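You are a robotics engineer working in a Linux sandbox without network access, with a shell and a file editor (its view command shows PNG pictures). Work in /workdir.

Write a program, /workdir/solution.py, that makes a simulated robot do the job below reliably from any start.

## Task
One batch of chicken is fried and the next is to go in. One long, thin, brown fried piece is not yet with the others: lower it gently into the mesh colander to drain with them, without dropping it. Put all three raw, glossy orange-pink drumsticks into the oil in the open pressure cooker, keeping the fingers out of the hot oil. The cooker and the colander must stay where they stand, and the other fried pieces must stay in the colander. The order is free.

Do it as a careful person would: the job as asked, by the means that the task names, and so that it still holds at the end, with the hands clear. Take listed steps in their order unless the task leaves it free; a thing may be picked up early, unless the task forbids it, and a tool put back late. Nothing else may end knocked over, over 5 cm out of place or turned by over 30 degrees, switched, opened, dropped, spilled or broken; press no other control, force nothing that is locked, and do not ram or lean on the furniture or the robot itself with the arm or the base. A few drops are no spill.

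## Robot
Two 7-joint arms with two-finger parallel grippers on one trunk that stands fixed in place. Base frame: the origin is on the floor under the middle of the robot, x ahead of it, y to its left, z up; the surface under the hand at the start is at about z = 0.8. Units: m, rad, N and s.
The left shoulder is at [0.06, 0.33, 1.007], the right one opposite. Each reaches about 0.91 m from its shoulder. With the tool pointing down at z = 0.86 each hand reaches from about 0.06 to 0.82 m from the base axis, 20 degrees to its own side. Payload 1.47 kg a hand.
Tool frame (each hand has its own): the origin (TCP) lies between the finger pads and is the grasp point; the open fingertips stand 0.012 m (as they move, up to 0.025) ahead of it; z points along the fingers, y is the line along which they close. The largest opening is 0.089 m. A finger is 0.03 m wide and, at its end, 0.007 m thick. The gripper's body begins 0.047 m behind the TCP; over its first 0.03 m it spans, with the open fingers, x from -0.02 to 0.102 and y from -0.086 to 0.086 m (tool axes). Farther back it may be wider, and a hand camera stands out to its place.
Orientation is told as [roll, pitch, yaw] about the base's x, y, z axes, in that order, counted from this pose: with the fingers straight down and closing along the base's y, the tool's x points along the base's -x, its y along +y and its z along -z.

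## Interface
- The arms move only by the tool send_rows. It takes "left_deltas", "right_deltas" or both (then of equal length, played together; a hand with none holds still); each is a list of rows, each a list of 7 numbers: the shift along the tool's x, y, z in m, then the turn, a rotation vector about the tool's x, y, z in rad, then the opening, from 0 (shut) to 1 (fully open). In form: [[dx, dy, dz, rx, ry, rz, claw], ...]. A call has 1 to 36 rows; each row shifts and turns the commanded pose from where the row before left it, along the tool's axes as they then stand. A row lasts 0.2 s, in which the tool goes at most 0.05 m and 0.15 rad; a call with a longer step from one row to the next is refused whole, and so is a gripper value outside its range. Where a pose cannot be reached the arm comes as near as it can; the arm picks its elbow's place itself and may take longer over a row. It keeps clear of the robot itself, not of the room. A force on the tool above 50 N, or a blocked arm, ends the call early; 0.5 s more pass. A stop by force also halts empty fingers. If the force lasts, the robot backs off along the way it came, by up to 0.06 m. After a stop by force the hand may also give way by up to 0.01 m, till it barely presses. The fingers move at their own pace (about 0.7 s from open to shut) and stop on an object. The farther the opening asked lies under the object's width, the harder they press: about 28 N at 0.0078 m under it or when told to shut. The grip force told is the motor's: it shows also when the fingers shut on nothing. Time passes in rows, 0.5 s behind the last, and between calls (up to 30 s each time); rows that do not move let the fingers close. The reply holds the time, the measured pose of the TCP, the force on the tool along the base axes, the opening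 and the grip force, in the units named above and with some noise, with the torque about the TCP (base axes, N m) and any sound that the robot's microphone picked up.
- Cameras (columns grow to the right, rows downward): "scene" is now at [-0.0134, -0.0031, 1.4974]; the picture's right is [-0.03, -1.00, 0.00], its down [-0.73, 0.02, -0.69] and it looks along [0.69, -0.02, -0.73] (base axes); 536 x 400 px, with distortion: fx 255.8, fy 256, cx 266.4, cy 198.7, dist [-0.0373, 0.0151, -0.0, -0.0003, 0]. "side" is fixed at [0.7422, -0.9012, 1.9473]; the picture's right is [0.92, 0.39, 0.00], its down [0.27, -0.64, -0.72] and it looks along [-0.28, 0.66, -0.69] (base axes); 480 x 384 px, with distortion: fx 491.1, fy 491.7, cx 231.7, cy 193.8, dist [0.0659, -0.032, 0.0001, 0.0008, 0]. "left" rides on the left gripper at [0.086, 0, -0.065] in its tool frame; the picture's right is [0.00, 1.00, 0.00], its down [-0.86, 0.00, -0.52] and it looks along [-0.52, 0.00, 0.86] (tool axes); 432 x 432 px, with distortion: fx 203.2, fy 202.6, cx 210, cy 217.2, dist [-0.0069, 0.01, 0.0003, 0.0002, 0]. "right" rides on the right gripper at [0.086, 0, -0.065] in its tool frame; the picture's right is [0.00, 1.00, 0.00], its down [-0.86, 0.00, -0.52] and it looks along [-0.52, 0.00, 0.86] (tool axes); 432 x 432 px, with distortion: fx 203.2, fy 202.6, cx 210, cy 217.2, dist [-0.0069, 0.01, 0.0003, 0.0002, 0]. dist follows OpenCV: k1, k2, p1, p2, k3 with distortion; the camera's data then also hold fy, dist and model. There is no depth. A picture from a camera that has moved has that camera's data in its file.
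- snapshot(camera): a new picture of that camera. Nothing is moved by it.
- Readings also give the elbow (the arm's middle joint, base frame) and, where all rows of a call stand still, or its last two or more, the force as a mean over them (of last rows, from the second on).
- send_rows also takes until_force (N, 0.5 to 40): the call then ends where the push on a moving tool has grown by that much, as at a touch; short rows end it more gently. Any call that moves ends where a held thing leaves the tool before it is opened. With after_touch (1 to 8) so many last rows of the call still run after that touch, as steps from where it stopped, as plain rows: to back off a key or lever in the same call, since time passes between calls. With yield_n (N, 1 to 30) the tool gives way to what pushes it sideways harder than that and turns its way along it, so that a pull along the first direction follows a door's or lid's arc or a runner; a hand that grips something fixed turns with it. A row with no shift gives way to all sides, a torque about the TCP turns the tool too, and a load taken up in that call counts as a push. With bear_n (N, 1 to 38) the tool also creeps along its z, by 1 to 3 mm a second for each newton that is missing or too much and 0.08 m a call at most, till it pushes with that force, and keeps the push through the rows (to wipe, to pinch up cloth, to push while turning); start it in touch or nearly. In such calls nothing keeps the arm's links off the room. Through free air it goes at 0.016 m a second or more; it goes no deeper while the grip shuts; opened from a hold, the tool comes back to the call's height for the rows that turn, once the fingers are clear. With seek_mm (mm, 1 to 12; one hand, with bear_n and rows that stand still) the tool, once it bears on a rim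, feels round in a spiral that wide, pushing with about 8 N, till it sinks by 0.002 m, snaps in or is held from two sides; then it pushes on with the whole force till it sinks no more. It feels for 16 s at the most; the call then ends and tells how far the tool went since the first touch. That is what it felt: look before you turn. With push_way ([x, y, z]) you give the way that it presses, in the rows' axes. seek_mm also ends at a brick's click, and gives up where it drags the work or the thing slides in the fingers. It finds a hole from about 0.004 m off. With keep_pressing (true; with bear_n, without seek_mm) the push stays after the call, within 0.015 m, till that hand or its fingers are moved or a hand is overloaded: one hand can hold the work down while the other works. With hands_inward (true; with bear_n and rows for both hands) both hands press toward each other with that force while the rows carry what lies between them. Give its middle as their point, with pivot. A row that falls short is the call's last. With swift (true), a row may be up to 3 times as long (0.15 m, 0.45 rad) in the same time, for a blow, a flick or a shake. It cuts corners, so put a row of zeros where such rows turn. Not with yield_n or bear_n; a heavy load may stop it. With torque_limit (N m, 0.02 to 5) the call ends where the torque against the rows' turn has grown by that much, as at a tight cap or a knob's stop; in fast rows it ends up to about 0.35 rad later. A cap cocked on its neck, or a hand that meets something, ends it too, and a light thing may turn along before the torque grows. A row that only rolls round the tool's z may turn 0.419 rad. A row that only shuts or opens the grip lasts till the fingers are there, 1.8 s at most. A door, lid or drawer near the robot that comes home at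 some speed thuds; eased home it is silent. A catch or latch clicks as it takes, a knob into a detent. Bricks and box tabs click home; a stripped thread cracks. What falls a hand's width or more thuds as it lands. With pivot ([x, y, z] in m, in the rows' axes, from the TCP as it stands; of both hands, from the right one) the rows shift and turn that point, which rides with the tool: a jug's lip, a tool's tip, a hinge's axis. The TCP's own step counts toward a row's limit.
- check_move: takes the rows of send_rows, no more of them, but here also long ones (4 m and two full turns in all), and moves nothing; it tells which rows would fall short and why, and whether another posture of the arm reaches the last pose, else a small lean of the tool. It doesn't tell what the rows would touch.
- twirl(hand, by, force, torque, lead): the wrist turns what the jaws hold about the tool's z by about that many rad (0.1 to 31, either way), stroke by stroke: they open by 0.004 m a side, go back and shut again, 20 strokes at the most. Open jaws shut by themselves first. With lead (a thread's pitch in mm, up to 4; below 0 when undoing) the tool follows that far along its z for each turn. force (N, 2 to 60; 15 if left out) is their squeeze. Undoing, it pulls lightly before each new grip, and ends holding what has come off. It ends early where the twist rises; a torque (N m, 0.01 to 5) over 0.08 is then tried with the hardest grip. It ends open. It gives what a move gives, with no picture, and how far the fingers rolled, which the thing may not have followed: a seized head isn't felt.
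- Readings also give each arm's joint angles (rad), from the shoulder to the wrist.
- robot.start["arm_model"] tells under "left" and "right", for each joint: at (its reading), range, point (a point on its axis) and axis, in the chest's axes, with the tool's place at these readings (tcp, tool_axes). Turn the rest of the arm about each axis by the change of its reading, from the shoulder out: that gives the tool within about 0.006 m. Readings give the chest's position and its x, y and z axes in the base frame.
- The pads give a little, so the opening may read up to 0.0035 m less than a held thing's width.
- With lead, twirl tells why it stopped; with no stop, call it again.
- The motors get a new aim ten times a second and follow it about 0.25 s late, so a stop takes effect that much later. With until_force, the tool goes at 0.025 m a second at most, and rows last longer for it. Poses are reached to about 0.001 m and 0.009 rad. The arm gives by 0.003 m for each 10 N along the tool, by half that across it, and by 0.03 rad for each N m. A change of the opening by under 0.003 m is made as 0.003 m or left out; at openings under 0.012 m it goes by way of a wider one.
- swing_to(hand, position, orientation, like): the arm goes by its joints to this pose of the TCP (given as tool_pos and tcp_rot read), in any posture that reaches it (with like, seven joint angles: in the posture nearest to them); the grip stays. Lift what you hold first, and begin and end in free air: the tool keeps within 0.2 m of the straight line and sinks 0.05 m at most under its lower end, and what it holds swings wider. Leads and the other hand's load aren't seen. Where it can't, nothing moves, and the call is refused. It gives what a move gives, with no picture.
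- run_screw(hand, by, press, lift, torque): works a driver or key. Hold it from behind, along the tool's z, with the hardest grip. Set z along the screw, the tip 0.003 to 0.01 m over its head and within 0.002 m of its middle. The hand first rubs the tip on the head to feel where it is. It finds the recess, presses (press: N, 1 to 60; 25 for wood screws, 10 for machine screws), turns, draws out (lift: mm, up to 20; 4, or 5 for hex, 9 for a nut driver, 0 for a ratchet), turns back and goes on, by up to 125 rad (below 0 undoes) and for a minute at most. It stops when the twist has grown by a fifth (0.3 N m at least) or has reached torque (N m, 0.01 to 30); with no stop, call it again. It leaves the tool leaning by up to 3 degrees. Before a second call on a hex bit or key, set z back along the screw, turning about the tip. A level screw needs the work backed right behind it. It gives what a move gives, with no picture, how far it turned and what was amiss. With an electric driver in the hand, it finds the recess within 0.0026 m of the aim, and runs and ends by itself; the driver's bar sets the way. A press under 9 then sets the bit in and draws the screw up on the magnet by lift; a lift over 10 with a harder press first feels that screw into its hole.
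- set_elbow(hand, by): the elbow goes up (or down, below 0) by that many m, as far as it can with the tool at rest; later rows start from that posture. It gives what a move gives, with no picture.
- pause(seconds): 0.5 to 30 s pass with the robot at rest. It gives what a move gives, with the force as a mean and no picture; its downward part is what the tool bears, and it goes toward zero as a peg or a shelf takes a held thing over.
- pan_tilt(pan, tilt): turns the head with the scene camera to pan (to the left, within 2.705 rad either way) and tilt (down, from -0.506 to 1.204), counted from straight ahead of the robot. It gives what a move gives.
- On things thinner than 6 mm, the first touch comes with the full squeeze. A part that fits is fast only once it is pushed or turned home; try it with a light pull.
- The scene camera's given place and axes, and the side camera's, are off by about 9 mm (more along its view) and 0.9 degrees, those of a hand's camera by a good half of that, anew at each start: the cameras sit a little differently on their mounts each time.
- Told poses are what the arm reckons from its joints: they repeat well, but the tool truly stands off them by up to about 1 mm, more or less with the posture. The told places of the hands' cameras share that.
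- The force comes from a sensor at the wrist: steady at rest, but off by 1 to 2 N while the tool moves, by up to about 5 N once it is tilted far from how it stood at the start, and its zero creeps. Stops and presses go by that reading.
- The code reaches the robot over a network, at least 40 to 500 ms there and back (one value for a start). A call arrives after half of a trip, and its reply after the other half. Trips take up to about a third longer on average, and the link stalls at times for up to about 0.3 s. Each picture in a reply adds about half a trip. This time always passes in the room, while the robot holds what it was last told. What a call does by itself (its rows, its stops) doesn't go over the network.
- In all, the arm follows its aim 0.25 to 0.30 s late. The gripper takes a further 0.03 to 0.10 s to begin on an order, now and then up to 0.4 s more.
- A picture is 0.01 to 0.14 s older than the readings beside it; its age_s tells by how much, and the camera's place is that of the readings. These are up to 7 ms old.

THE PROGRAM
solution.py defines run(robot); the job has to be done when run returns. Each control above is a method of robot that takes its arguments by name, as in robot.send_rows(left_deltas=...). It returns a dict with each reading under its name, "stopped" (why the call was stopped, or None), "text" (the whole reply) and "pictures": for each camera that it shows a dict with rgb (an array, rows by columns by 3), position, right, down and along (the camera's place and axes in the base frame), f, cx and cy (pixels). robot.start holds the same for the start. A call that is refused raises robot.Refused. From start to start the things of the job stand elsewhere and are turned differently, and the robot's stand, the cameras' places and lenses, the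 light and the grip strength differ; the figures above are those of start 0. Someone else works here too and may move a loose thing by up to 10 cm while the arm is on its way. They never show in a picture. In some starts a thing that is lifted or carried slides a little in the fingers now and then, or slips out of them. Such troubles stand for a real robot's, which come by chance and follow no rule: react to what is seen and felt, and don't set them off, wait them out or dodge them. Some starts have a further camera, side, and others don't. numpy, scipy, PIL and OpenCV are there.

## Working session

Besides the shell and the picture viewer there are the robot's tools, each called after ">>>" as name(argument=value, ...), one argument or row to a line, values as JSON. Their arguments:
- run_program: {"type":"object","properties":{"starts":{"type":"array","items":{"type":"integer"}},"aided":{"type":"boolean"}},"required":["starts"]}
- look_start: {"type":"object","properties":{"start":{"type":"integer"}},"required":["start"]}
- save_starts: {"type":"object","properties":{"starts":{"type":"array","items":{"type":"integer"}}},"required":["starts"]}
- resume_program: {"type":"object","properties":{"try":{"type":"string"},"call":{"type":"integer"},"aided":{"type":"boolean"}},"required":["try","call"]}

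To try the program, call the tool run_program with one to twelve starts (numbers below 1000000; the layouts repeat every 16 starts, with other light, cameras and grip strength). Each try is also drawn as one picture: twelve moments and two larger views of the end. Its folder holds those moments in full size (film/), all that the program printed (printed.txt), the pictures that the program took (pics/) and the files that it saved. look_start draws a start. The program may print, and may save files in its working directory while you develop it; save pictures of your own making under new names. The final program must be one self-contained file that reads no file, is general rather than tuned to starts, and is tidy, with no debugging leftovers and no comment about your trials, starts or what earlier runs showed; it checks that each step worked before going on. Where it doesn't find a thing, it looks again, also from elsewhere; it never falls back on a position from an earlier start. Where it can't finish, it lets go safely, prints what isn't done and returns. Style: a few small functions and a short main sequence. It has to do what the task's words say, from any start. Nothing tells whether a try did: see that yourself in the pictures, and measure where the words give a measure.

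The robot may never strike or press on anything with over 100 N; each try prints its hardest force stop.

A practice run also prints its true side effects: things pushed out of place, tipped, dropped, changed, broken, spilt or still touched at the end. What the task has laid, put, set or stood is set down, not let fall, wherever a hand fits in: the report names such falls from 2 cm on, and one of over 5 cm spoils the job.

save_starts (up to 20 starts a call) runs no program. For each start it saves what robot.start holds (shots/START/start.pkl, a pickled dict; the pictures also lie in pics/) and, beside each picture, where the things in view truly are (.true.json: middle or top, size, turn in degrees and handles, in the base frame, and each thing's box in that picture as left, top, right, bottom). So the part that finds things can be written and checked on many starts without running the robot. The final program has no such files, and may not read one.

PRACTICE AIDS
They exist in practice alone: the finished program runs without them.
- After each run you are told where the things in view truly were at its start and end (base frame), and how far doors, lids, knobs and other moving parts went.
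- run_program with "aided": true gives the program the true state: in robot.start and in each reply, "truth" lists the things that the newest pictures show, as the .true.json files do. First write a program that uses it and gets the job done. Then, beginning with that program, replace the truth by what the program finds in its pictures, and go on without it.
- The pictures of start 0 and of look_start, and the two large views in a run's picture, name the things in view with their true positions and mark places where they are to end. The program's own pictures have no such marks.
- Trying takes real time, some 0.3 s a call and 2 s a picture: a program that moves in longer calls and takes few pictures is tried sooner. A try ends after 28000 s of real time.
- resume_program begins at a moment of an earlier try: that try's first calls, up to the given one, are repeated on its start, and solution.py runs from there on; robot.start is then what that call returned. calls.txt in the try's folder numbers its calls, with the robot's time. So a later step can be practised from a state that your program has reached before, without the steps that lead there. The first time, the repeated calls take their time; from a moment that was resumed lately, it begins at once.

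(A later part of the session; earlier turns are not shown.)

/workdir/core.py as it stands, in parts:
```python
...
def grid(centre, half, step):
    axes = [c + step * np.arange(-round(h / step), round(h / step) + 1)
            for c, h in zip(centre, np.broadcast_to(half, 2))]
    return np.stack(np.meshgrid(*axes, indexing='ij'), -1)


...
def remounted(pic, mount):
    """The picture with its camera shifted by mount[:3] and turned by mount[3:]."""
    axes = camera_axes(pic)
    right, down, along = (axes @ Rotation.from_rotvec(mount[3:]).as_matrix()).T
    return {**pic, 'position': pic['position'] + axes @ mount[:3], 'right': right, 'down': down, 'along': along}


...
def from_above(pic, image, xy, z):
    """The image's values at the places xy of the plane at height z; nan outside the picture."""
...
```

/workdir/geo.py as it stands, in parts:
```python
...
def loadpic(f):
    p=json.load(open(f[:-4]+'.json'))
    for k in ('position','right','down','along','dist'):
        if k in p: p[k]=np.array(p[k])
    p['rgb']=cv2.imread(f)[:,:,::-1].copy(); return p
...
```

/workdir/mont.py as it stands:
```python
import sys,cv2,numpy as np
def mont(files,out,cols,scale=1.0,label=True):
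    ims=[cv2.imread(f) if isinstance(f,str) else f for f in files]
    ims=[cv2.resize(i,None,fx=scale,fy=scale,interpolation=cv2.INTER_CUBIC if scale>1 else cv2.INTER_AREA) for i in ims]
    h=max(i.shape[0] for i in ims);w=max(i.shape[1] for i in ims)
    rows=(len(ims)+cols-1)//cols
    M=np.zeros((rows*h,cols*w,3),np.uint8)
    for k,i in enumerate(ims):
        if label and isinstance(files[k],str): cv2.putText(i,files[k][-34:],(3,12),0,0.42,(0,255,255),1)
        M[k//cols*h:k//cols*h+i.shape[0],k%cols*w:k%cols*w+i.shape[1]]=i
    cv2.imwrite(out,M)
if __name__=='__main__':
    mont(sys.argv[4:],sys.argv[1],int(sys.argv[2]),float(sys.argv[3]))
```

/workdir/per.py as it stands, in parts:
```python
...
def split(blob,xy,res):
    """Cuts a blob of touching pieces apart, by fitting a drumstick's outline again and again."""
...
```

>>> run_program(
  starts=[200,201,203,204],
  aided=true,
)

```text
start 200: the program ran to its end; ended at 37 s after 13 calls; force stops 0; side effects: none; picture: runs/016_start200/film.png
truly, at the start (base frame, m): long fried chicken piece middle [0.351, -0.333, 0.819], turned -90.0 degrees; colander top [0.609, -0.002, 0.916], turned -90.0 degrees; marinated drumstick middle [0.369, 0.217, 0.822], turned -82.0 degrees; marinated drumstick middle [0.253, 0.263, 0.82], turned -167.0 degrees; marinated drumstick middle [0.436, -0.023, 0.82], turned -75.0 degrees; fried thigh middle [0.594, 0.055, 0.943], turned -90.0 degrees; fried drumstick middle [0.565, -0.012, 0.936], turned -90.0 degrees; pressure cooker middle [0.664, 0.303, 0.993], turned -83.0 degrees; left burner knob middle [0.525, 0.15, 0.858], turned to -0.0 degrees (shut 0.0, open 170.0); small fried chicken piece middle [0.642, 0.073, 0.944], turned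 -89.0 degrees; mesh colander middle [0.609, -0.002, 0.945], turned -90.0 degrees; fried thigh middle [0.615, -0.061, 0.938], turned -90.0 degrees; middle burner knob middle [0.517, -0.08, 0.858], turned to -0.0 degrees (shut 0.0, open 170.0); fried drumstick middle [0.631, -0.003, 0.938], turned -90.0 degrees
truly, at the end (base frame, m): long fried chicken piece middle [0.351, -0.333, 0.819], turned -90.0 degrees; colander top [0.609, -0.002, 0.916], turned -90.0 degrees; marinated drumstick middle [0.369, 0.217, 0.822], turned -82.0 degrees; cooker top [0.672, 0.24, 0.935], turned -83.0 degrees; marinated drumstick middle [0.253, 0.263, 0.82], turned -167.0 degrees; marinated drumstick middle [0.436, -0.023, 0.82], turned -75.0 degrees; steel plate middle [0.35, -0.338, 0.811], turned -90.0 degrees; egg bowl middle [0.565, -0.56, 0.835], turned -90.0 degrees; raw chicken plate middle [0.535, 0.535, 0.809], turned -90.0 degrees; skimmer middle [0.33, 0.673, 0.802], turned -90.0 degrees
truly, parts that move: left burner knob turns from 0 (shut) to 170 (open) degrees: -0 at the start, -0 to -0 on the way, -0 at the end; middle burner knob turns from 0 (shut) to 170 (open) degrees: -0 at the start, -0 to -0 on the way, -0 at the end
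tip 0.941 [0.708     0.234     0.9694726 0.        0.55      0.       ] -0.0026725954021307174

start 201: the program ran to its end; ended at 36 s after 12 calls; force stops 0; side effects: none; picture: runs/016_start201/film.png
truly, at the start (base frame, m): long fried chicken piece middle [0.351, -0.093, 0.819], turned -90.0 degrees; colander top [0.609, -0.002, 0.916], turned -90.0 degrees; marinated drumstick middle [0.368, 0.422, 0.822], turned -91.0 degrees; cooker top [0.672, 0.24, 0.935], turned -83.0 degrees; marinated drumstick middle [0.248, 0.355, 0.82], turned 113.0 degrees; marinated drumstick middle [0.401, 0.095, 0.82], turned 178.0 degrees; fried drumstick middle [0.565, -0.012, 0.936], turned -90.0 degrees; fried thigh middle [0.594, 0.055, 0.943], turned -90.0 degrees; mesh colander middle [0.609, -0.002, 0.945], turned -90.0 degrees; fried thigh middle [0.615, -0.061, 0.938], turned -90.0 degrees
truly, at the end (base frame, m): long fried chicken piece middle [0.351, -0.093, 0.819], turned -90.0 degrees; colander top [0.609, -0.002, 0.916], turned -90.0 degrees; marinated drumstick middle [0.368, 0.422, 0.822], turned -91.0 degrees; cooker top [0.672, 0.24, 0.935], turned -83.0 degrees; marinated drumstick middle [0.248, 0.355, 0.82], turned 113.0 degrees; marinated drumstick middle [0.401, 0.095, 0.82], turned 178.0 degrees; egg bowl middle [0.565, -0.56, 0.835], turned -90.0 degrees; raw chicken plate middle [0.535, 0.535, 0.809], turned -90.0 degrees; skimmer middle [0.33, 0.673, 0.802], turned -90.0 degrees
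truly, parts that move: left burner knob turns from 0 (shut) to 170 (open) degrees: -0 at the start, -0 to -0 on the way, -0 at the end; middle burner knob turns from 0 (shut) to 170 (open) degrees: -0 at the start, -0 to -0 on the way, -0 at the end
tip 0.951 [0.71      0.244     0.9794726 0.        0.55      0.       ] -0.0007725954021307047

start 203: the program ran to its end; ended at 38 s after 12 calls; force stops 0; side effects: none; picture: runs/016_start203/film.png
truly, at the start (base frame, m): long fried chicken piece middle [0.351, -0.009, 0.819], turned -90.0 degrees; colander top [0.609, 0.048, 0.916], turned -90.0 degrees; marinated drumstick middle [0.395, 0.415, 0.822], turned -158.0 degrees; cooker top [0.672, 0.29, 0.935], turned -83.0 degrees; marinated drumstick middle [0.229, 0.487, 0.82], turned 82.0 degrees; marinated drumstick middle [0.345, 0.169, 0.82], turned -128.0 degrees; fried drumstick middle [0.565, 0.038, 0.936], turned -90.0 degrees; fried thigh middle [0.594, 0.105, 0.943], turned -90.0 degrees; mesh colander middle [0.609, 0.048, 0.945], turned -90.0 degrees; fried thigh middle [0.615, -0.011, 0.938], turned -90.0 degrees; middle burner knob middle [0.517, -0.03, 0.858], turned to -0.0 degrees (shut 0.0, open 170.0); fried drumstick middle [0.631, 0.047, 0.938], turned -90.0 degrees; steel plate middle [0.35, -0.014, 0.811], turned -90.0 degrees; small fried chicken piece middle [0.642, 0.123, 0.944], turned -89.0 degrees
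truly, at the end (base frame, m): long fried chicken piece middle [0.351, -0.009, 0.819], turned -90.0 degrees; colander top [0.609, 0.048, 0.916], turned -90.0 degrees; marinated drumstick middle [0.395, 0.415, 0.822], turned -158.0 degrees; cooker top [0.672, 0.29, 0.935], turned -83.0 degrees; marinated drumstick middle [0.229, 0.487, 0.82], turned 82.0 degrees; marinated drumstick middle [0.345, 0.169, 0.82], turned -128.0 degrees; egg bowl middle [0.565, -0.51, 0.835], turned -90.0 degrees; pressure cooker middle [0.664, 0.353, 0.993], turned -83.0 degrees; raw chicken plate middle [0.535, 0.585, 0.809], turned -90.0 degrees; skimmer middle [0.33, 0.723, 0.802], turned -90.0 degrees
truly, parts that move: middle burner knob turns from 0 (shut) to 170 (open) degrees: -0 at the start, -0 to -0 on the way, -0 at the end; left burner knob turns from 0 (shut) to 170 (open) degrees: -0 at the start, -0 to -0 on the way, -0 at the end
tip 0.957 [0.704     0.288     0.9854726 0.        0.55      0.       ] 0.0009274045978693302

start 204: the program ran to its end; ended at 34 s after 12 calls; force stops 0; side effects: none; picture: runs/016_start204/film.png
truly, at the start (base frame, m): long fried chicken piece middle [0.351, -0.175, 0.819], turned -90.0 degrees; colander top [0.609, -0.002, 0.916], turned -90.0 degrees; marinated drumstick middle [0.389, 0.392, 0.822], turned -13.0 degrees; marinated drumstick middle [0.239, 0.226, 0.82], turned 92.0 degrees; marinated drumstick middle [0.319, -0.002, 0.82], turned -71.0 degrees; fried drumstick middle [0.565, -0.012, 0.936], turned -90.0 degrees; mesh colander middle [0.609, -0.002, 0.945], turned -90.0 degrees; fried thigh middle [0.594, 0.055, 0.943], turned -90.0 degrees; fried thigh middle [0.615, -0.061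, 0.938], turned -90.0 degrees; middle burner knob middle [0.517, -0.08, 0.858], turned to -0.0 degrees (shut 0.0, open 170.0); pressure cooker middle [0.664, 0.303, 0.993], turned -83.0 degrees; fried drumstick middle [0.631, -0.003, 0.938], turned -90.0 degrees
truly, at the end (base frame, m): long fried chicken piece middle [0.351, -0.175, 0.819], turned -90.0 degrees; colander top [0.609, -0.002, 0.916], turned -90.0 degrees; marinated drumstick middle [0.389, 0.392, 0.822], turned -13.0 degrees; cooker top [0.672, 0.24, 0.935], turned -83.0 degrees; marinated drumstick middle [0.239, 0.226, 0.82], turned 92.0 degrees; marinated drumstick middle [0.319, -0.002, 0.82], turned -71.0 degrees; egg bowl middle [0.565, -0.56, 0.835], turned -90.0 degrees; raw chicken plate middle [0.535, 0.535, 0.809], turned -90.0 degrees; skimmer middle [0.33, 0.673, 0.802], turned -90.0 degrees
truly, parts that move: middle burner knob turns from 0 (shut) to 170 (open) degrees: -0 at the start, -0 to -0 on the way, -0 at the end; left burner knob turns from 0 (shut) to 170 (open) degrees: -0 at the start, -0 to -0 on the way, -0 at the end
tip 0.963 [0.704     0.244     0.9914726 0.        0.55      0.       ] 0.0010274045978693191
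```

```bash
cd /workdir && ls runs/016_start200/pics | grep left.png; python3 mont.py v/a.png 4 1.0 $(for s in 200 201 203 204; do ls runs/016_start$s/pics/*_left.png | tail -1; done)
```

```text
000_left.png
005_left.png
007_left.png
015_left.png
```

View /workdir/v/a.png

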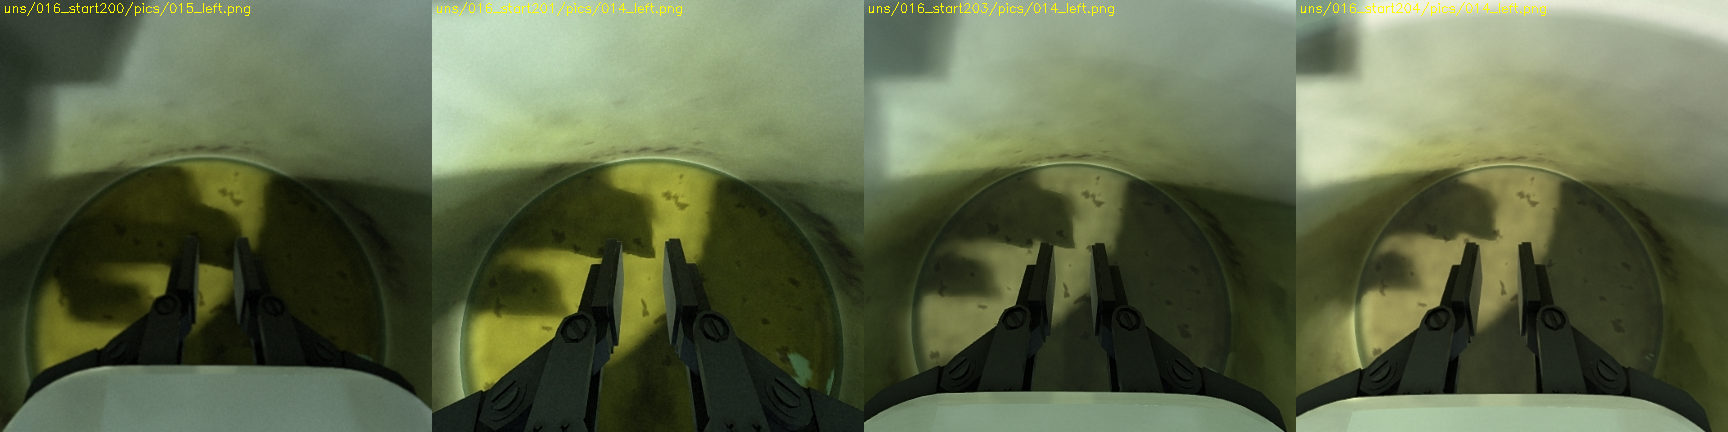

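```bash
cd /workdir && cat > t10.py <<'E'
import glob,re,sys,numpy as np,geo,core,cv2
from core import *
np.set_printoptions(precision=4,suppress=True,linewidth=200)
ims=[]
for s,yc in ((200,-0.002),(201,-0.002),(203,0.048),(204,-0.002)):
    m=[np.array(l.split('[')[2].split(']')[0].split(),float) for l in open(f'runs/014_start{s}/log.txt') if 'fit_mount' in l][1]
    near=remounted(geo.loadpic(sorted(glob.glob(f'runs/016_start{s}/pics/*_left.png'))[-1]),m)
    P=[remounted(geo.loadpic(f),m) for f in sorted(glob.glob(f'runs/014_start{s}/pics/*_left.png'))]
    far=[p for p in P if p['position'][0]>0.64][0]
    ims.append(cv2.resize(near['rgb'][215:315,150:290,::-1],None,fx=3,fy=3,interpolation=cv2.INTER_CUBIC))
    # ridge response of the bright ring, as a function of height and radius, in both views
    best=[]
    R=[]
    for p in (near,far):
        g=np.log(np.float32(p['rgb']).mean(2)+10); R.append(cv2.GaussianBlur(g,(0,0),0.8)-cv2.GaussianBlur(g,(0,0),2.5))
    a=np.linspace(-1.7,1.7,80)
    for z in np.arange(0.93,0.985,0.001):
        b=[]
        for r in np.arange(0.09,0.11,0.0005):
            tot=0
            for p,ri in zip((near,far),R):
                C=grid((0.672,yc+0.242),0.003,0.001).reshape(-1,1,2)+r*np.c_[np.cos(a),np.sin(a)]
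                v=np.nanmean(from_above(p,ri,C,z),1).max(); tot+=v/ri.std()
            b.append((tot,r))
        best.append((*max(b),z))
    print(s,np.array(sorted(best)[::-1][:4]).tolist())
cv2.imwrite('v/a.png',np.clip(np.hstack(ims)*1.6,0,255).astype(np.uint8))
E
python3 t10.py | sed 's/\([0-9]\.[0-9]\{4\}\)[0-9]*/\1/g'
```

```text
200 [[2.6303, 0.1090, 0.9510], [2.6033, 0.1095, 0.9500], [2.5333, 0.1080, 0.9520], [2.5067, 0.1060, 0.9540]]
201 [[2.7736, 0.1100, 0.9510], [2.7524, 0.1095, 0.9520], [2.6114, 0.1080, 0.9530], [2.5265, 0.1080, 0.9540]]
203 [[2.2524, 0.1090, 0.9510], [2.2463, 0.1100, 0.9500], [2.2201, 0.1085, 0.9520], [2.1702, 0.1075, 0.9530]]
204 [[2.1458, 0.1085, 0.9530], [2.1440, 0.1090, 0.9520], [2.1360, 0.1100, 0.9510], [2.0909, 0.1075, 0.9540]]
```

View /workdir/v/a.png

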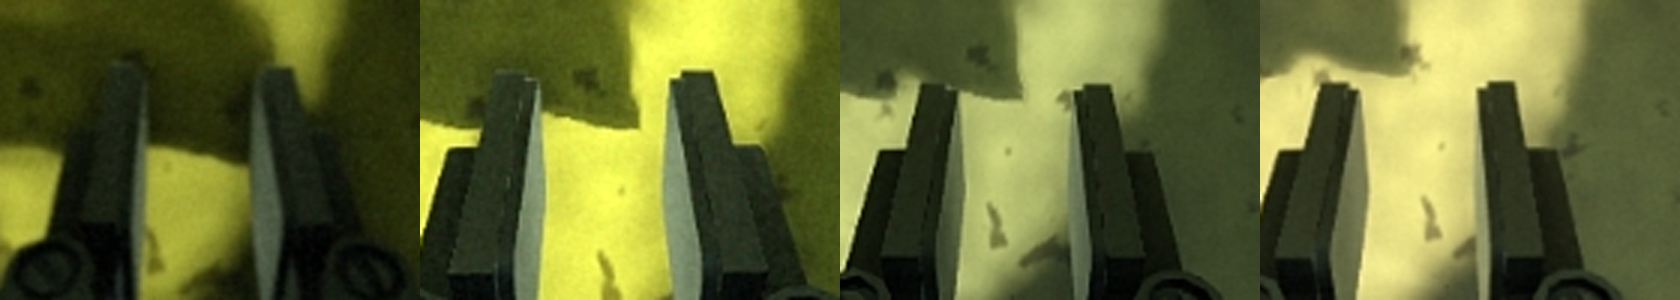

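```bash
cd /workdir && cat core.py dev.py > solution.py && python3 -c "import core"
```

```text
(no output)
```

>>> run_program(
  starts=[208,209,210,211,212,213,214,215,1000,1002,1006,1005],
  aided=true,
)

```text
start 208: the program ran to its end; ended at 334 s after 175 calls; force stops 0; side effects: marinated drumstick was let fall 2 cm into its place; marinated drumstick was let fall 2 cm into its place; picture: runs/017_start208/film.png
truly, at the start (base frame, m): long fried chicken piece middle [0.351, -0.329, 0.819], turned -90.0 degrees; colander top [0.609, 0.048, 0.916], turned -90.0 degrees; marinated drumstick middle [0.399, -0.093, 0.822], turned -21.0 degrees; cooker top [0.672, 0.29, 0.935], turned -83.0 degrees; marinated drumstick middle [0.27, 0.252, 0.82], turned 49.0 degrees; marinated drumstick middle [0.4, 0.108, 0.82], turned -56.0 degrees; fried thigh middle [0.594, 0.105, 0.943], turned -90.0 degrees; fried drumstick middle [0.565, 0.038, 0.936], turned -90.0 degrees; mesh colander middle [0.609, 0.048, 0.945], turned -90.0 degrees; small fried chicken piece middle [0.642, 0.123, 0.944], turned -89.0 degrees; left burner knob middle [0.525, 0.2, 0.858], turned to -0.0 degrees (shut 0.0, open 170.0); pressure cooker middle [0.664, 0.353, 0.993], turned -83.0 degrees; fried drumstick middle [0.631, 0.047, 0.938], turned -90.0 degrees; fried thigh middle [0.615, -0.011, 0.938], turned -90.0 degrees; middle burner knob middle [0.517, -0.03, 0.858], turned to -0.0 degrees (shut 0.0, open 170.0); right burner knob middle [0.511, -0.193, 0.858], turned to -0.0 degrees (shut 0.0, open 170.0)
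truly, at the end (base frame, m): long fried chicken piece middle [0.621, 0.049, 0.976], turned 106.0 degrees; colander top [0.609, 0.048, 0.916], turned -90.0 degrees; marinated drumstick middle [0.697, 0.243, 0.957], turned 2.0 degrees; cooker top [0.672, 0.29, 0.935], turned -83.0 degrees; marinated drumstick middle [0.691, 0.336, 0.955], turned -4.0 degrees; marinated drumstick middle [0.667, 0.292, 0.955], turned -2.0 degrees; egg bowl middle [0.565, -0.51, 0.835], turned -90.0 degrees; steel plate middle [0.35, -0.334, 0.811], turned -90.0 degrees; pressure cooker middle [0.664, 0.353, 0.993], turned -83.0 degrees; raw chicken plate middle [0.535, 0.585, 0.809], turned -90.0 degrees
truly, parts that move: left burner knob turns from 0 (shut) to 170 (open) degrees: -0 at the start, -0 to -0 on the way, -0 at the end; middle burner knob turns from 0 (shut) to 170 (open) degrees: -0 at the start, -0 to -0 on the way, -0 at the end; right burner knob turns from 0 (shut) to 170 (open) degrees: -0 at the start, -0 to -0 on the way, -0 at the end
3 of 3 drumsticks in the oil, 1 of 1 fried piece in the colander

start 209: the program ran to its end; ended at 266 s after 130 calls; force stops 0; side effects: marinated drumstick was let fall 2 cm into its place; picture: runs/017_start209/film.png
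truly, at the start (base frame, m): long fried chicken piece middle [0.351, -0.264, 0.819], turned -90.0 degrees; colander top [0.609, 0.048, 0.916], turned -90.0 degrees; marinated drumstick middle [0.253, 0.324, 0.822], turned -38.0 degrees; cooker top [0.672, 0.29, 0.935], turned -83.0 degrees; marinated drumstick middle [0.412, 0.106, 0.82], turned -130.0 degrees; marinated drumstick middle [0.357, -0.051, 0.82], turned 157.0 degrees; fried drumstick middle [0.565, 0.038, 0.936], turned -90.0 degrees; fried thigh middle [0.615, -0.011, 0.938], turned -90.0 degrees; mesh colander middle [0.609, 0.048, 0.945], turned -90.0 degrees; middle burner knob middle [0.517, -0.03, 0.858], turned to -0.0 degrees (shut 0.0, open 170.0); fried thigh middle [0.594, 0.105, 0.943], turned -90.0 degrees
truly, at the end (base frame, m): long fried chicken piece middle [0.62, 0.052, 0.976], turned 106.0 degrees; colander top [0.609, 0.048, 0.916], turned -90.0 degrees; marinated drumstick middle [0.685, 0.343, 0.957], turned 0.0 degrees; cooker top [0.672, 0.29, 0.935], turned -83.0 degrees; marinated drumstick middle [0.666, 0.299, 0.955], turned 19.0 degrees; marinated drumstick middle [0.698, 0.252, 0.955], turned 9.0 degrees; egg bowl middle [0.565, -0.51, 0.835], turned -90.0 degrees; pressure cooker middle [0.664, 0.353, 0.993], turned -83.0 degrees; raw chicken plate middle [0.535, 0.585, 0.809], turned -90.0 degrees
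truly, parts that move: middle burner knob turns from 0 (shut) to 170 (open) degrees: -0 at the start, -0 to -0 on the way, -0 at the end; right burner knob turns from 0 (shut) to 170 (open) degrees: -0 at the start, -0 to -0 on the way, -0 at the end; left burner knob turns from 0 (shut) to 170 (open) degrees: -0 at the start, -0 to -0 on the way, -0 at the end
3 of 3 drumsticks in the oil, 1 of 1 fried piece in the colander

start 210: the program ran to its end; ended at 234 s after 130 calls; force stops 0; side effects: marinated drumstick was let fall 2 cm into its place; marinated drumstick was let fall 2 cm into its place; picture: runs/017_start210/film.png
truly, at the start (base frame, m): long fried chicken piece middle [0.351, -0.311, 0.819], turned -90.0 degrees; colander top [0.609, -0.052, 0.916], turned -90.0 degrees; marinated drumstick middle [0.381, 0.352, 0.822], turned -106.0 degrees; cooker top [0.672, 0.19, 0.935], turned -83.0 degrees; marinated drumstick middle [0.299, 0.079, 0.82], turned -112.0 degrees; marinated drumstick middle [0.323, -0.062, 0.82], turned 173.0 degrees; fried drumstick middle [0.565, -0.062, 0.936], turned -90.0 degrees; mesh colander middle [0.609, -0.052, 0.945], turned -90.0 degrees; fried thigh middle [0.615, -0.111, 0.938], turned -90.0 degrees; fried thigh middle [0.594, 0.005, 0.943], turned -90.0 degrees; pressure cooker middle [0.664, 0.253, 0.993], turned -83.0 degrees; fried drumstick middle [0.631, -0.053, 0.938], turned -90.0 degrees; middle burner knob middle [0.517, -0.13, 0.858], turned to -0.0 degrees (shut 0.0, open 170.0); small fried chicken piece middle [0.642, 0.023, 0.944], turned -89.0 degrees; left burner knob middle [0.525, 0.1, 0.858], turned to -0.0 degrees (shut 0.0, open 170.0); small fried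 chicken piece middle [0.665, -0.024, 0.935], turned -90.0 degrees
truly, at the end (base frame, m): long fried chicken piece middle [0.621, -0.049, 0.976], turned 108.0 degrees; colander top [0.609, -0.052, 0.916], turned -90.0 degrees; marinated drumstick middle [0.67, 0.192, 0.957], turned -3.0 degrees; cooker top [0.672, 0.19, 0.935], turned -83.0 degrees; marinated drumstick middle [0.693, 0.24, 0.955], turned 0.0 degrees; marinated drumstick middle [0.697, 0.147, 0.955], turned -1.0 degrees; skimmer middle [0.33, 0.623, 0.802], turned -90.0 degrees; raw chicken plate middle [0.535, 0.485, 0.809], turned -90.0 degrees; egg bowl middle [0.565, -0.61, 0.835], turned -90.0 degrees; steel plate middle [0.35, -0.316, 0.811], turned -90.0 degrees; right burner knob middle [0.511, -0.293, 0.858], turned to -0.0 degrees (shut 0.0, open 170.0); pan support middle [0.632, -0.339, 0.912], turned -94.0 degrees
truly, parts that move: middle burner knob turns from 0 (shut) to 170 (open) degrees: -0 at the start, -0 to -0 on the way, -0 at the end; left burner knob turns from 0 (shut) to 170 (open) degrees: -0 at the start, -0 to -0 on the way, -0 at the end; right burner knob turns from 0 (shut) to 170 (open) degrees: -0 at the start, -0 to -0 on the way, -0 at the end; left pan cupboard door turns from 0 (shut) to 108 (open) degrees: 0 at the start, 0 to 0 on the way, 0 at the end
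3 of 3 drumsticks in the oil, 1 of 1 fried piece in the colander

start 211: the program ran to its end; ended at 281 s after 154 calls; force stops 0; side effects: marinated drumstick was let fall 2 cm into its place; marinated drumstick was let fall 2 cm into its place; picture: runs/017_start211/film.png
truly, at the start (base frame, m): long fried chicken piece middle [0.351, -0.158, 0.819], turned -90.0 degrees; colander top [0.609, -0.052, 0.916], turned -90.0 degrees; marinated drumstick middle [0.426, 0.198, 0.822], turned -1.0 degrees; cooker top [0.672, 0.19, 0.935], turned -83.0 degrees; marinated drumstick middle [0.308, 0.315, 0.82], turned -129.0 degrees; marinated drumstick middle [0.262, 0.126, 0.82], turned -179.0 degrees; fried drumstick middle [0.565, -0.062, 0.936], turned -90.0 degrees; mesh colander middle [0.609, -0.052, 0.945], turned -90.0 degrees; fried thigh middle [0.594, 0.005, 0.943], turned -90.0 degrees; fried thigh middle [0.615, -0.111, 0.938], turned -90.0 degrees; fried drumstick middle [0.631, -0.053, 0.938], turned -90.0 degrees; small fried chicken piece middle [0.642, 0.023, 0.944], turned -89.0 degrees; small fried chicken piece middle [0.665, -0.024, 0.935], turned -90.0 degrees; middle burner knob middle [0.517, -0.13, 0.858], turned to -0.0 degrees (shut 0.0, open 170.0); left burner knob middle [0.525, 0.1, 0.858], turned to -0.0 degrees (shut 0.0, open 170.0); pressure cooker middle [0.664, 0.253, 0.993], turned -83.0 degrees
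truly, at the end (base frame, m): long fried chicken piece middle [0.621, -0.048, 0.976], turned 108.0 degrees; colander top [0.609, -0.052, 0.916], turned -90.0 degrees; marinated drumstick middle [0.672, 0.196, 0.957], turned -7.0 degrees; cooker top [0.672, 0.19, 0.935], turned -83.0 degrees; marinated drumstick middle [0.701, 0.145, 0.955], turned -1.0 degrees; marinated drumstick middle [0.689, 0.244, 0.955], turned -16.0 degrees; skimmer middle [0.33, 0.623, 0.802], turned -90.0 degrees; egg bowl middle [0.565, -0.61, 0.835], turned -90.0 degrees; right burner knob middle [0.511, -0.293, 0.858], turned to -0.0 degrees (shut 0.0, open 170.0); raw chicken plate middle [0.535, 0.485, 0.809], turned -90.0 degrees; pan support middle [0.632, -0.339, 0.912], turned -94.0 degrees
truly, parts that move: middle burner knob turns from 0 (shut) to 170 (open) degrees: -0 at the start, -0 to -0 on the way, -0 at the end; left burner knob turns from 0 (shut) to 170 (open) degrees: -0 at the start, -0 to -0 on the way, -0 at the end; right burner knob turns from 0 (shut) to 170 (open) degrees: -0 at the start, -0 to -0 on the way, -0 at the end; right pan cupboard door turns from 0 (shut) to 108 (open) degrees: 0 at the start, 0 to 0 on the way, 0 at the end; left pan cupboard door turns from 0 (shut) to 108 (open) degrees: 0 at the start, 0 to 0 on the way, 0 at the end
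3 of 3 drumsticks in the oil, 1 of 1 fried piece in the colander

start 212: the program ran to its end; ended at 230 s after 130 calls; force stops 0; side effects: spilled 9 ml or g; something was spilt; picture: runs/017_start212/film.png
truly, at the start (base frame, m): long fried chicken piece middle [0.351, -0.336, 0.819], turned -90.0 degrees; colander top [0.609, -0.002, 0.916], turned -90.0 degrees; marinated drumstick middle [0.341, 0.094, 0.822], turned 38.0 degrees; cooker top [0.672, 0.24, 0.935], turned -83.0 degrees; marinated drumstick middle [0.271, 0.309, 0.82], turned -87.0 degrees; marinated drumstick middle [0.307, -0.046, 0.82], turned 147.0 degrees; fried drumstick middle [0.565, -0.012, 0.936], turned -90.0 degrees; fried thigh middle [0.615, -0.061, 0.938], turned -90.0 degrees; mesh colander middle [0.609, -0.002, 0.945], turned -90.0 degrees; middle burner knob middle [0.517, -0.08, 0.858], turned to -0.0 degrees (shut 0.0, open 170.0); right burner knob middle [0.511, -0.243, 0.858], turned to -0.0 degrees (shut 0.0, open 170.0); fried thigh middle [0.594, 0.055, 0.943], turned -90.0 degrees; fried drumstick middle [0.631, -0.003, 0.938], turned -90.0 degrees; pan support middle [0.632, -0.289, 0.912], turned -94.0 degrees
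truly, at the end (base frame, m): long fried chicken piece middle [0.621, -0.001, 0.976], turned 109.0 degrees; colander top [0.609, -0.002, 0.916], turned -90.0 degrees; marinated drumstick middle [0.649, 0.26, 0.957], turned 24.0 degrees; cooker top [0.672, 0.24, 0.935], turned -83.0 degrees; marinated drumstick middle [0.682, 0.31, 0.955], turned 11.0 degrees; marinated drumstick middle [0.715, 0.2, 0.955], turned 24.0 degrees; steel plate middle [0.35, -0.341, 0.811], turned -90.0 degrees; egg bowl middle [0.565, -0.56, 0.835], turned -90.0 degrees; raw chicken plate middle [0.535, 0.535, 0.809], turned -90.0 degrees; skimmer middle [0.33, 0.673, 0.802], turned -90.0 degrees
truly, parts that move: middle burner knob turns from 0 (shut) to 170 (open) degrees: -0 at the start, -0 to -0 on the way, -0 at the end; right burner knob turns from 0 (shut) to 170 (open) degrees: -0 at the start, -0 to -0 on the way, -0 at the end; left burner knob turns from 0 (shut) to 170 (open) degrees: -0 at the start, -0 to -0 on the way, -0 at the end; left pan cupboard door turns from 0 (shut) to 108 (open) degrees: 0 at the start, 0 to 0 on the way, 0 at the end
3 of 3 drumsticks in the oil, 1 of 1 fried piece in the colander

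start 213: the program ran to its end; ended at 308 s after 157 calls; force stops 0; side effects: marinated drumstick was let fall 2 cm into its place; marinated drumstick was let fall 2 cm into its place; picture: runs/017_start213/film.png
truly, at the start (base frame, m): long fried chicken piece middle [0.351, -0.051, 0.819], turned -90.0 degrees; colander top [0.609, 0.048, 0.916], turned -90.0 degrees; marinated drumstick middle [0.399, 0.421, 0.822], turned -66.0 degrees; cooker top [0.672, 0.29, 0.935], turned -83.0 degrees; marinated drumstick middle [0.238, 0.379, 0.82], turned -152.0 degrees; marinated drumstick middle [0.334, 0.245, 0.82], turned -23.0 degrees; fried drumstick middle [0.565, 0.038, 0.936], turned -90.0 degrees; mesh colander middle [0.609, 0.048, 0.945], turned -90.0 degrees; fried thigh middle [0.594, 0.105, 0.943], turned -90.0 degrees; fried thigh middle [0.615, -0.011, 0.938], turned -90.0 degrees; pressure cooker middle [0.664, 0.353, 0.993], turned -83.0 degrees; middle burner knob middle [0.517, -0.03, 0.858], turned to -0.0 degrees (shut 0.0, open 170.0); fried drumstick middle [0.631, 0.047, 0.938], turned -90.0 degrees; steel plate middle [0.35, -0.056, 0.811], turned -90.0 degrees
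truly, at the end (base frame, m): long fried chicken piece middle [0.62, 0.052, 0.976], turned 103.0 degrees; colander top [0.609, 0.048, 0.916], turned -90.0 degrees; marinated drumstick middle [0.658, 0.299, 0.957], turned 17.0 degrees; cooker top [0.672, 0.29, 0.935], turned -83.0 degrees; marinated drumstick middle [0.688, 0.342, 0.955], turned 1.0 degrees; marinated drumstick middle [0.693, 0.254, 0.955], turned 6.0 degrees; egg bowl middle [0.565, -0.51, 0.835], turned -90.0 degrees; raw chicken plate middle [0.535, 0.585, 0.809], turned -90.0 degrees; pressure cooker middle [0.664, 0.353, 0.993], turned -83.0 degrees; skimmer middle [0.33, 0.723, 0.802], turned -90.0 degrees
truly, parts that move: middle burner knob turns from 0 (shut) to 170 (open) degrees: -0 at the start, -0 to -0 on the way, -0 at the end; right burner knob turns from 0 (shut) to 170 (open) degrees: -0 at the start, -0 to -0 on the way, -0 at the end; left burner knob turns from 0 (shut) to 170 (open) degrees: -0 at the start, -0 to -0 on the way, -0 at the end; left pan cupboard door turns from 0 (shut) to 108 (open) degrees: 0 at the start, 0 to 0 on the way, 0 at the end
3 of 3 drumsticks in the oil, 1 of 1 fried piece in the colander

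start 214: the program ran to its end; ended at 282 s after 152 calls; force stops 0; side effects: marinated drumstick was let fall 2 cm into its place; marinated drumstick was let fall 2 cm into its place; picture: runs/017_start214/film.png
truly, at the start (base frame, m): long fried chicken piece middle [0.351, -0.184, 0.819], turned -90.0 degrees; colander top [0.609, -0.052, 0.916], turned -90.0 degrees; marinated drumstick middle [0.428, 0.313, 0.822], turned -84.0 degrees; marinated drumstick middle [0.261, 0.3, 0.82], turned 32.0 degrees; marinated drumstick middle [0.351, 0.09, 0.82], turned -62.0 degrees; fried drumstick middle [0.565, -0.062, 0.936], turned -90.0 degrees; fried thigh middle [0.594, 0.005, 0.943], turned -90.0 degrees; mesh colander middle [0.609, -0.052, 0.945], turned -90.0 degrees; fried thigh middle [0.615, -0.111, 0.938], turned -90.0 degrees; middle burner knob middle [0.517, -0.13, 0.858], turned to -0.0 degrees (shut 0.0, open 170.0); fried drumstick middle [0.631, -0.053, 0.938], turned -90.0 degrees
truly, at the end (base frame, m): long fried chicken piece middle [0.621, -0.049, 0.976], turned 109.0 degrees; colander top [0.609, -0.052, 0.916], turned -90.0 degrees; marinated drumstick middle [0.66, 0.199, 0.957], turned 6.0 degrees; cooker top [0.672, 0.19, 0.935], turned -83.0 degrees; marinated drumstick middle [0.689, 0.242, 0.955], turned -2.0 degrees; marinated drumstick middle [0.685, 0.149, 0.955], turned -2.0 degrees; skimmer middle [0.33, 0.623, 0.802], turned -90.0 degrees; raw chicken plate middle [0.535, 0.485, 0.809], turned -90.0 degrees; egg bowl middle [0.565, -0.61, 0.835], turned -90.0 degrees; right burner knob middle [0.511, -0.293, 0.858], turned to -0.0 degrees (shut 0.0, open 170.0); pan support middle [0.632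, -0.339, 0.912], turned -94.0 degrees; serving plate middle [0.545, 0.672, 0.812], turned -90.0 degrees
truly, parts that move: middle burner knob turns from 0 (shut) to 170 (open) degrees: -0 at the start, -0 to -0 on the way, -0 at the end; right burner knob turns from 0 (shut) to 170 (open) degrees: -0 at the start, -0 to -0 on the way, -0 at the end; left burner knob turns from 0 (shut) to 170 (open) degrees: -0 at the start, -0 to -0 on the way, -0 at the end; left pan cupboard door turns from 0 (shut) to 108 (open) degrees: 0 at the start, 0 to 0 on the way, 0 at the end
3 of 3 drumsticks in the oil, 1 of 1 fried piece in the colander

start 215: the program ran to its end; ended at 219 s after 129 calls; force stops 0; side effects: marinated drumstick was let fall 2 cm into its place; picture: runs/017_start215/film.png
truly, at the start (base frame, m): long fried chicken piece middle [0.351, -0.099, 0.819], turned -90.0 degrees; colander top [0.609, -0.052, 0.916], turned -90.0 degrees; marinated drumstick middle [0.421, 0.313, 0.822], turned -105.0 degrees; cooker top [0.672, 0.19, 0.935], turned -83.0 degrees; marinated drumstick middle [0.287, 0.321, 0.82], turned 29.0 degrees; marinated drumstick middle [0.387, 0.158, 0.82], turned 96.0 degrees; fried drumstick middle [0.565, -0.062, 0.936], turned -90.0 degrees; fried thigh middle [0.594, 0.005, 0.943], turned -90.0 degrees
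truly, at the end (base frame, m): long fried chicken piece middle [0.621, -0.05, 0.976], turned 106.0 degrees; colander top [0.609, -0.052, 0.916], turned -90.0 degrees; marinated drumstick middle [0.67, 0.203, 0.957], turned 11.0 degrees; cooker top [0.672, 0.19, 0.935], turned -83.0 degrees; marinated drumstick middle [0.695, 0.243, 0.955], turned -3.0 degrees; marinated drumstick middle [0.691, 0.153, 0.955], turned -4.0 degrees; skimmer middle [0.33, 0.623, 0.802], turned -90.0 degrees; egg bowl middle [0.565, -0.61, 0.835], turned -90.0 degrees; raw chicken plate middle [0.535, 0.485, 0.809], turned -90.0 degrees; right burner knob middle [0.511, -0.293, 0.858], turned to -0.0 degrees (shut 0.0, open 170.0); pan support middle [0.632, -0.339, 0.912], turned -94.0 degrees
truly, parts that move: middle burner knob turns from 0 (shut) to 170 (open) degrees: -0 at the start, -0 to -0 on the way, -0 at the end; right burner knob turns from 0 (shut) to 170 (open) degrees: -0 at the start, -0 to -0 on the way, -0 at the end; left burner knob turns from 0 (shut) to 170 (open) degrees: -0 at the start, -0 to -0 on the way, -0 at the end; left pan cupboard door turns from 0 (shut) to 108 (open) degrees: 0 at the start, 0 to 0 on the way, 0 at the end
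3 of 3 drumsticks in the oil, 1 of 1 fried piece in the colander

start 1000: the program ran to its end; ended at 273 s after 153 calls; force stops 0; side effects: marinated drumstick was let fall 2 cm into its place; picture: runs/017_start1000/film.png
truly, at the start (base frame, m): long fried chicken piece middle [0.351, -0.333, 0.819], turned -90.0 degrees; colander top [0.609, -0.002, 0.916], turned -90.0 degrees; marinated drumstick middle [0.369, 0.217, 0.822], turned -82.0 degrees; marinated drumstick middle [0.253, 0.263, 0.82], turned -167.0 degrees; marinated drumstick middle [0.436, -0.023, 0.82], turned -75.0 degrees; fried drumstick middle [0.565, -0.012, 0.936], turned -90.0 degrees
truly, at the end (base frame, m): long fried chicken piece middle [0.621, -0.001, 0.976], turned 107.0 degrees; colander top [0.609, -0.002, 0.916], turned -90.0 degrees; marinated drumstick middle [0.693, 0.197, 0.957], turned 2.0 degrees; cooker top [0.672, 0.24, 0.935], turned -83.0 degrees; marinated drumstick middle [0.687, 0.29, 0.955], turned 4.0 degrees; marinated drumstick middle [0.658, 0.244, 0.955], turned 8.0 degrees; steel plate middle [0.35, -0.338, 0.811], turned -90.0 degrees; egg bowl middle [0.565, -0.56, 0.835], turned -90.0 degrees; raw chicken plate middle [0.535, 0.535, 0.809], turned -90.0 degrees; skimmer middle [0.33, 0.673, 0.802], turned -90.0 degrees
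truly, parts that move: right burner knob turns from 0 (shut) to 170 (open) degrees: -0 at the start, -0 to -0 on the way, -0 at the end; middle burner knob turns from 0 (shut) to 170 (open) degrees: -0 at the start, -0 to -0 on the way, -0 at the end; left burner knob turns from 0 (shut) to 170 (open) degrees: -0 at the start, -0 to -0 on the way, -0 at the end; left pan cupboard door turns from 0 (shut) to 108 (open) degrees: 0 at the start, 0 to 0 on the way, 0 at the end
3 of 3 drumsticks in the oil, 1 of 1 fried piece in the colander

start 1002: the program ran to its end; ended at 268 s after 152 calls; force stops 0; side effects: marinated drumstick was let fall 2 cm into its place; picture: runs/017_start1002/film.png
truly, at the start (base frame, m): long fried chicken piece middle [0.351, -0.356, 0.819], turned -90.0 degrees; colander top [0.609, 0.048, 0.916], turned -90.0 degrees; marinated drumstick middle [0.211, 0.118, 0.822], turned -90.0 degrees; cooker top [0.672, 0.29, 0.935], turned -83.0 degrees; marinated drumstick middle [0.425, 0.283, 0.82], turned -164.0 degrees; marinated drumstick middle [0.411, -0.041, 0.82], turned 11.0 degrees; fried thigh middle [0.594, 0.105, 0.943], turned -90.0 degrees; fried drumstick middle [0.565, 0.038, 0.936], turned -90.0 degrees; right burner knob middle [0.511, -0.193, 0.858], turned to -0.0 degrees (shut 0.0, open 170.0); fried thigh middle [0.615, -0.011, 0.938], turned -90.0 degrees; mesh colander middle [0.609, 0.048, 0.945], turned -90.0 degrees; middle burner knob middle [0.517, -0.03, 0.858], turned to -0.0 degrees (shut 0.0, open 170.0); small fried chicken piece middle [0.642, 0.123, 0.944], turned -89.0 degrees; pan support middle [0.632, -0.239, 0.912], turned -94.0 degrees; left burner knob middle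 [0.525, 0.2, 0.858], turned to -0.0 degrees (shut 0.0, open 170.0); fried drumstick middle [0.631, 0.047, 0.938], turned -90.0 degrees
truly, at the end (base frame, m): long fried chicken piece middle [0.621, 0.052, 0.976], turned 109.0 degrees; colander top [0.609, 0.048, 0.916], turned -90.0 degrees; marinated drumstick middle [0.687, 0.341, 0.957], turned 0.0 degrees; cooker top [0.672, 0.29, 0.935], turned -83.0 degrees; marinated drumstick middle [0.663, 0.288, 0.955], turned 6.0 degrees; marinated drumstick middle [0.688, 0.245, 0.955], turned -2.0 degrees; steel plate middle [0.35, -0.361, 0.811], turned -90.0 degrees; egg bowl middle [0.565, -0.51, 0.835], turned -90.0 degrees; pressure cooker middle [0.664, 0.353, 0.993], turned -83.0 degrees; raw chicken plate middle [0.535, 0.585, 0.809], turned -90.0 degrees
truly, parts that move: right burner knob turns from 0 (shut) to 170 (open) degrees: -0 at the start, -0 to -0 on the way, -0 at the end; middle burner knob turns from 0 (shut) to 170 (open) degrees: -0 at the start, -0 to -0 on the way, -0 at the end; left burner knob turns from 0 (shut) to 170 (open) degrees: -0 at the start, -0 to -0 on the way, -0 at the end; right pan cupboard door turns from 0 (shut) to 108 (open) degrees: 0 at the start, 0 to 0 on the way, 0 at the end
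3 of 3 drumsticks in the oil, 1 of 1 fried piece in the colander

start 1006: the program ran to its end; ended at 310 s after 159 calls; force stops 0; side effects: marinated drumstick was let fall 2 cm into its place; marinated drumstick was let fall 2 cm into its place; marinated drumstick was let fall 2 cm into its place; picture: runs/017_start1006/film.png
truly, at the start (base frame, m): long fried chicken piece middle [0.269, -0.225, 0.819], turned -90.0 degrees; colander top [0.609, -0.002, 0.916], turned -90.0 degrees; marinated drumstick middle [0.423, 0.306, 0.822], turned -50.0 degrees; cooker top [0.672, 0.24, 0.935], turned -83.0 degrees; marinated drumstick middle [0.241, 0.376, 0.82], turned -5.0 degrees; marinated drumstick middle [0.391, 0.146, 0.82], turned 166.0 degrees; fried drumstick middle [0.565, -0.012, 0.936], turned -90.0 degrees; mesh colander middle [0.609, -0.002, 0.945], turned -90.0 degrees; fried thigh middle [0.594, 0.055, 0.943], turned -90.0 degrees; fried thigh middle [0.615, -0.061, 0.938], turned -90.0 degrees; middle burner knob middle [0.517, -0.08, 0.858], turned to -0.0 degrees (shut 0.0, open 170.0); fried drumstick middle [0.631, -0.003, 0.938], turned -90.0 degrees
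truly, at the end (base frame, m): long fried chicken piece middle [0.622, 0.0, 0.976], turned 106.0 degrees; colander top [0.609, -0.002, 0.916], turned -90.0 degrees; marinated drumstick middle [0.666, 0.244, 0.957], turned 0.0 degrees; cooker top [0.672, 0.24, 0.935], turned -83.0 degrees; marinated drumstick middle [0.693, 0.29, 0.955], turned 0.0 degrees; marinated drumstick middle [0.692, 0.199, 0.955], turned -2.0 degrees; egg bowl middle [0.565, -0.56, 0.835], turned -90.0 degrees; raw chicken plate middle [0.535, 0.535, 0.809], turned -90.0 degrees; skimmer middle [0.33, 0.673, 0.802], turned -90.0 degrees
truly, parts that move: middle burner knob turns from 0 (shut) to 170 (open) degrees: -0 at the start, -0 to -0 on the way, -0 at the end; right burner knob turns from 0 (shut) to 170 (open) degrees: -0 at the start, -0 to -0 on the way, -0 at the end; left burner knob turns from 0 (shut) to 170 (open) degrees: -0 at the start, -0 to -0 on the way, -0 at the end; left pan cupboard door turns from 0 (shut) to 108 (open) degrees: 0 at the start, 0 to 0 on the way, 0 at the end
Starting afresh: the raw piece is not where it was
3 of 3 drumsticks in the oil, 1 of 1 fried piece in the colander

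start 1005: the program ran to its end; ended at 296 s after 153 calls; force stops 0; side effects: marinated drumstick was let fall 2 cm into its place; picture: runs/017_start1005/film.png
truly, at the start (base frame, m): long fried chicken piece middle [0.351, -0.092, 0.819], turned -90.0 degrees; colander top [0.609, 0.048, 0.916], turned -90.0 degrees; marinated drumstick middle [0.454, 0.391, 0.822], turned 22.0 degrees; cooker top [0.672, 0.29, 0.935], turned -83.0 degrees; marinated drumstick middle [0.269, 0.421, 0.82], turned -28.0 degrees; marinated drumstick middle [0.302, 0.098, 0.82], turned 173.0 degrees; fried drumstick middle [0.565, 0.038, 0.936], turned -90.0 degrees; mesh colander middle [0.609, 0.048, 0.945], turned -90.0 degrees; fried thigh middle [0.594, 0.105, 0.943], turned -90.0 degrees; fried thigh middle [0.615, -0.011, 0.938], turned -90.0 degrees; middle burner knob middle [0.517, -0.03, 0.858], turned to -0.0 degrees (shut 0.0, open 170.0); fried drumstick middle [0.631, 0.047, 0.938], turned -90.0 degrees; left burner knob middle [0.525, 0.2, 0.858], turned to -0.0 degrees (shut 0.0, open 170.0); pressure cooker middle [0.664, 0.353, 0.993], turned -83.0 degrees; steel plate middle [0.35, -0.097, 0.811], turned -90.0 degrees
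truly, at the end (base frame, m): long fried chicken piece middle [0.621, 0.05, 0.976], turned 107.0 degrees; colander top [0.609, 0.048, 0.916], turned -90.0 degrees; marinated drumstick middle [0.667, 0.292, 0.957], turned -2.0 degrees; cooker top [0.672, 0.29, 0.935], turned -83.0 degrees; marinated drumstick middle [0.685, 0.338, 0.955], turned -2.0 degrees; marinated drumstick middle [0.685, 0.247, 0.955], turned -3.0 degrees; egg bowl middle [0.565, -0.51, 0.835], turned -90.0 degrees; pressure cooker middle [0.664, 0.353, 0.993], turned -83.0 degrees; raw chicken plate middle [0.535, 0.585, 0.809], turned -90.0 degrees
truly, parts that move: middle burner knob turns from 0 (shut) to 170 (open) degrees: -0 at the start, -0 to -0 on the way, -0 at the end; left burner knob turns from 0 (shut) to 170 (open) degrees: -0 at the start, -0 to -0 on the way, -0 at the end; right burner knob turns from 0 (shut) to 170 (open) degrees: -0 at the start, -0 to -0 on the way, -0 at the end; left pan cupboard door turns from 0 (shut) to 108 (open) degrees: 0 at the start, 0 to 0 on the way, 0 at the end
3 of 3 drumsticks in the oil, 1 of 1 fried piece in the colander
```

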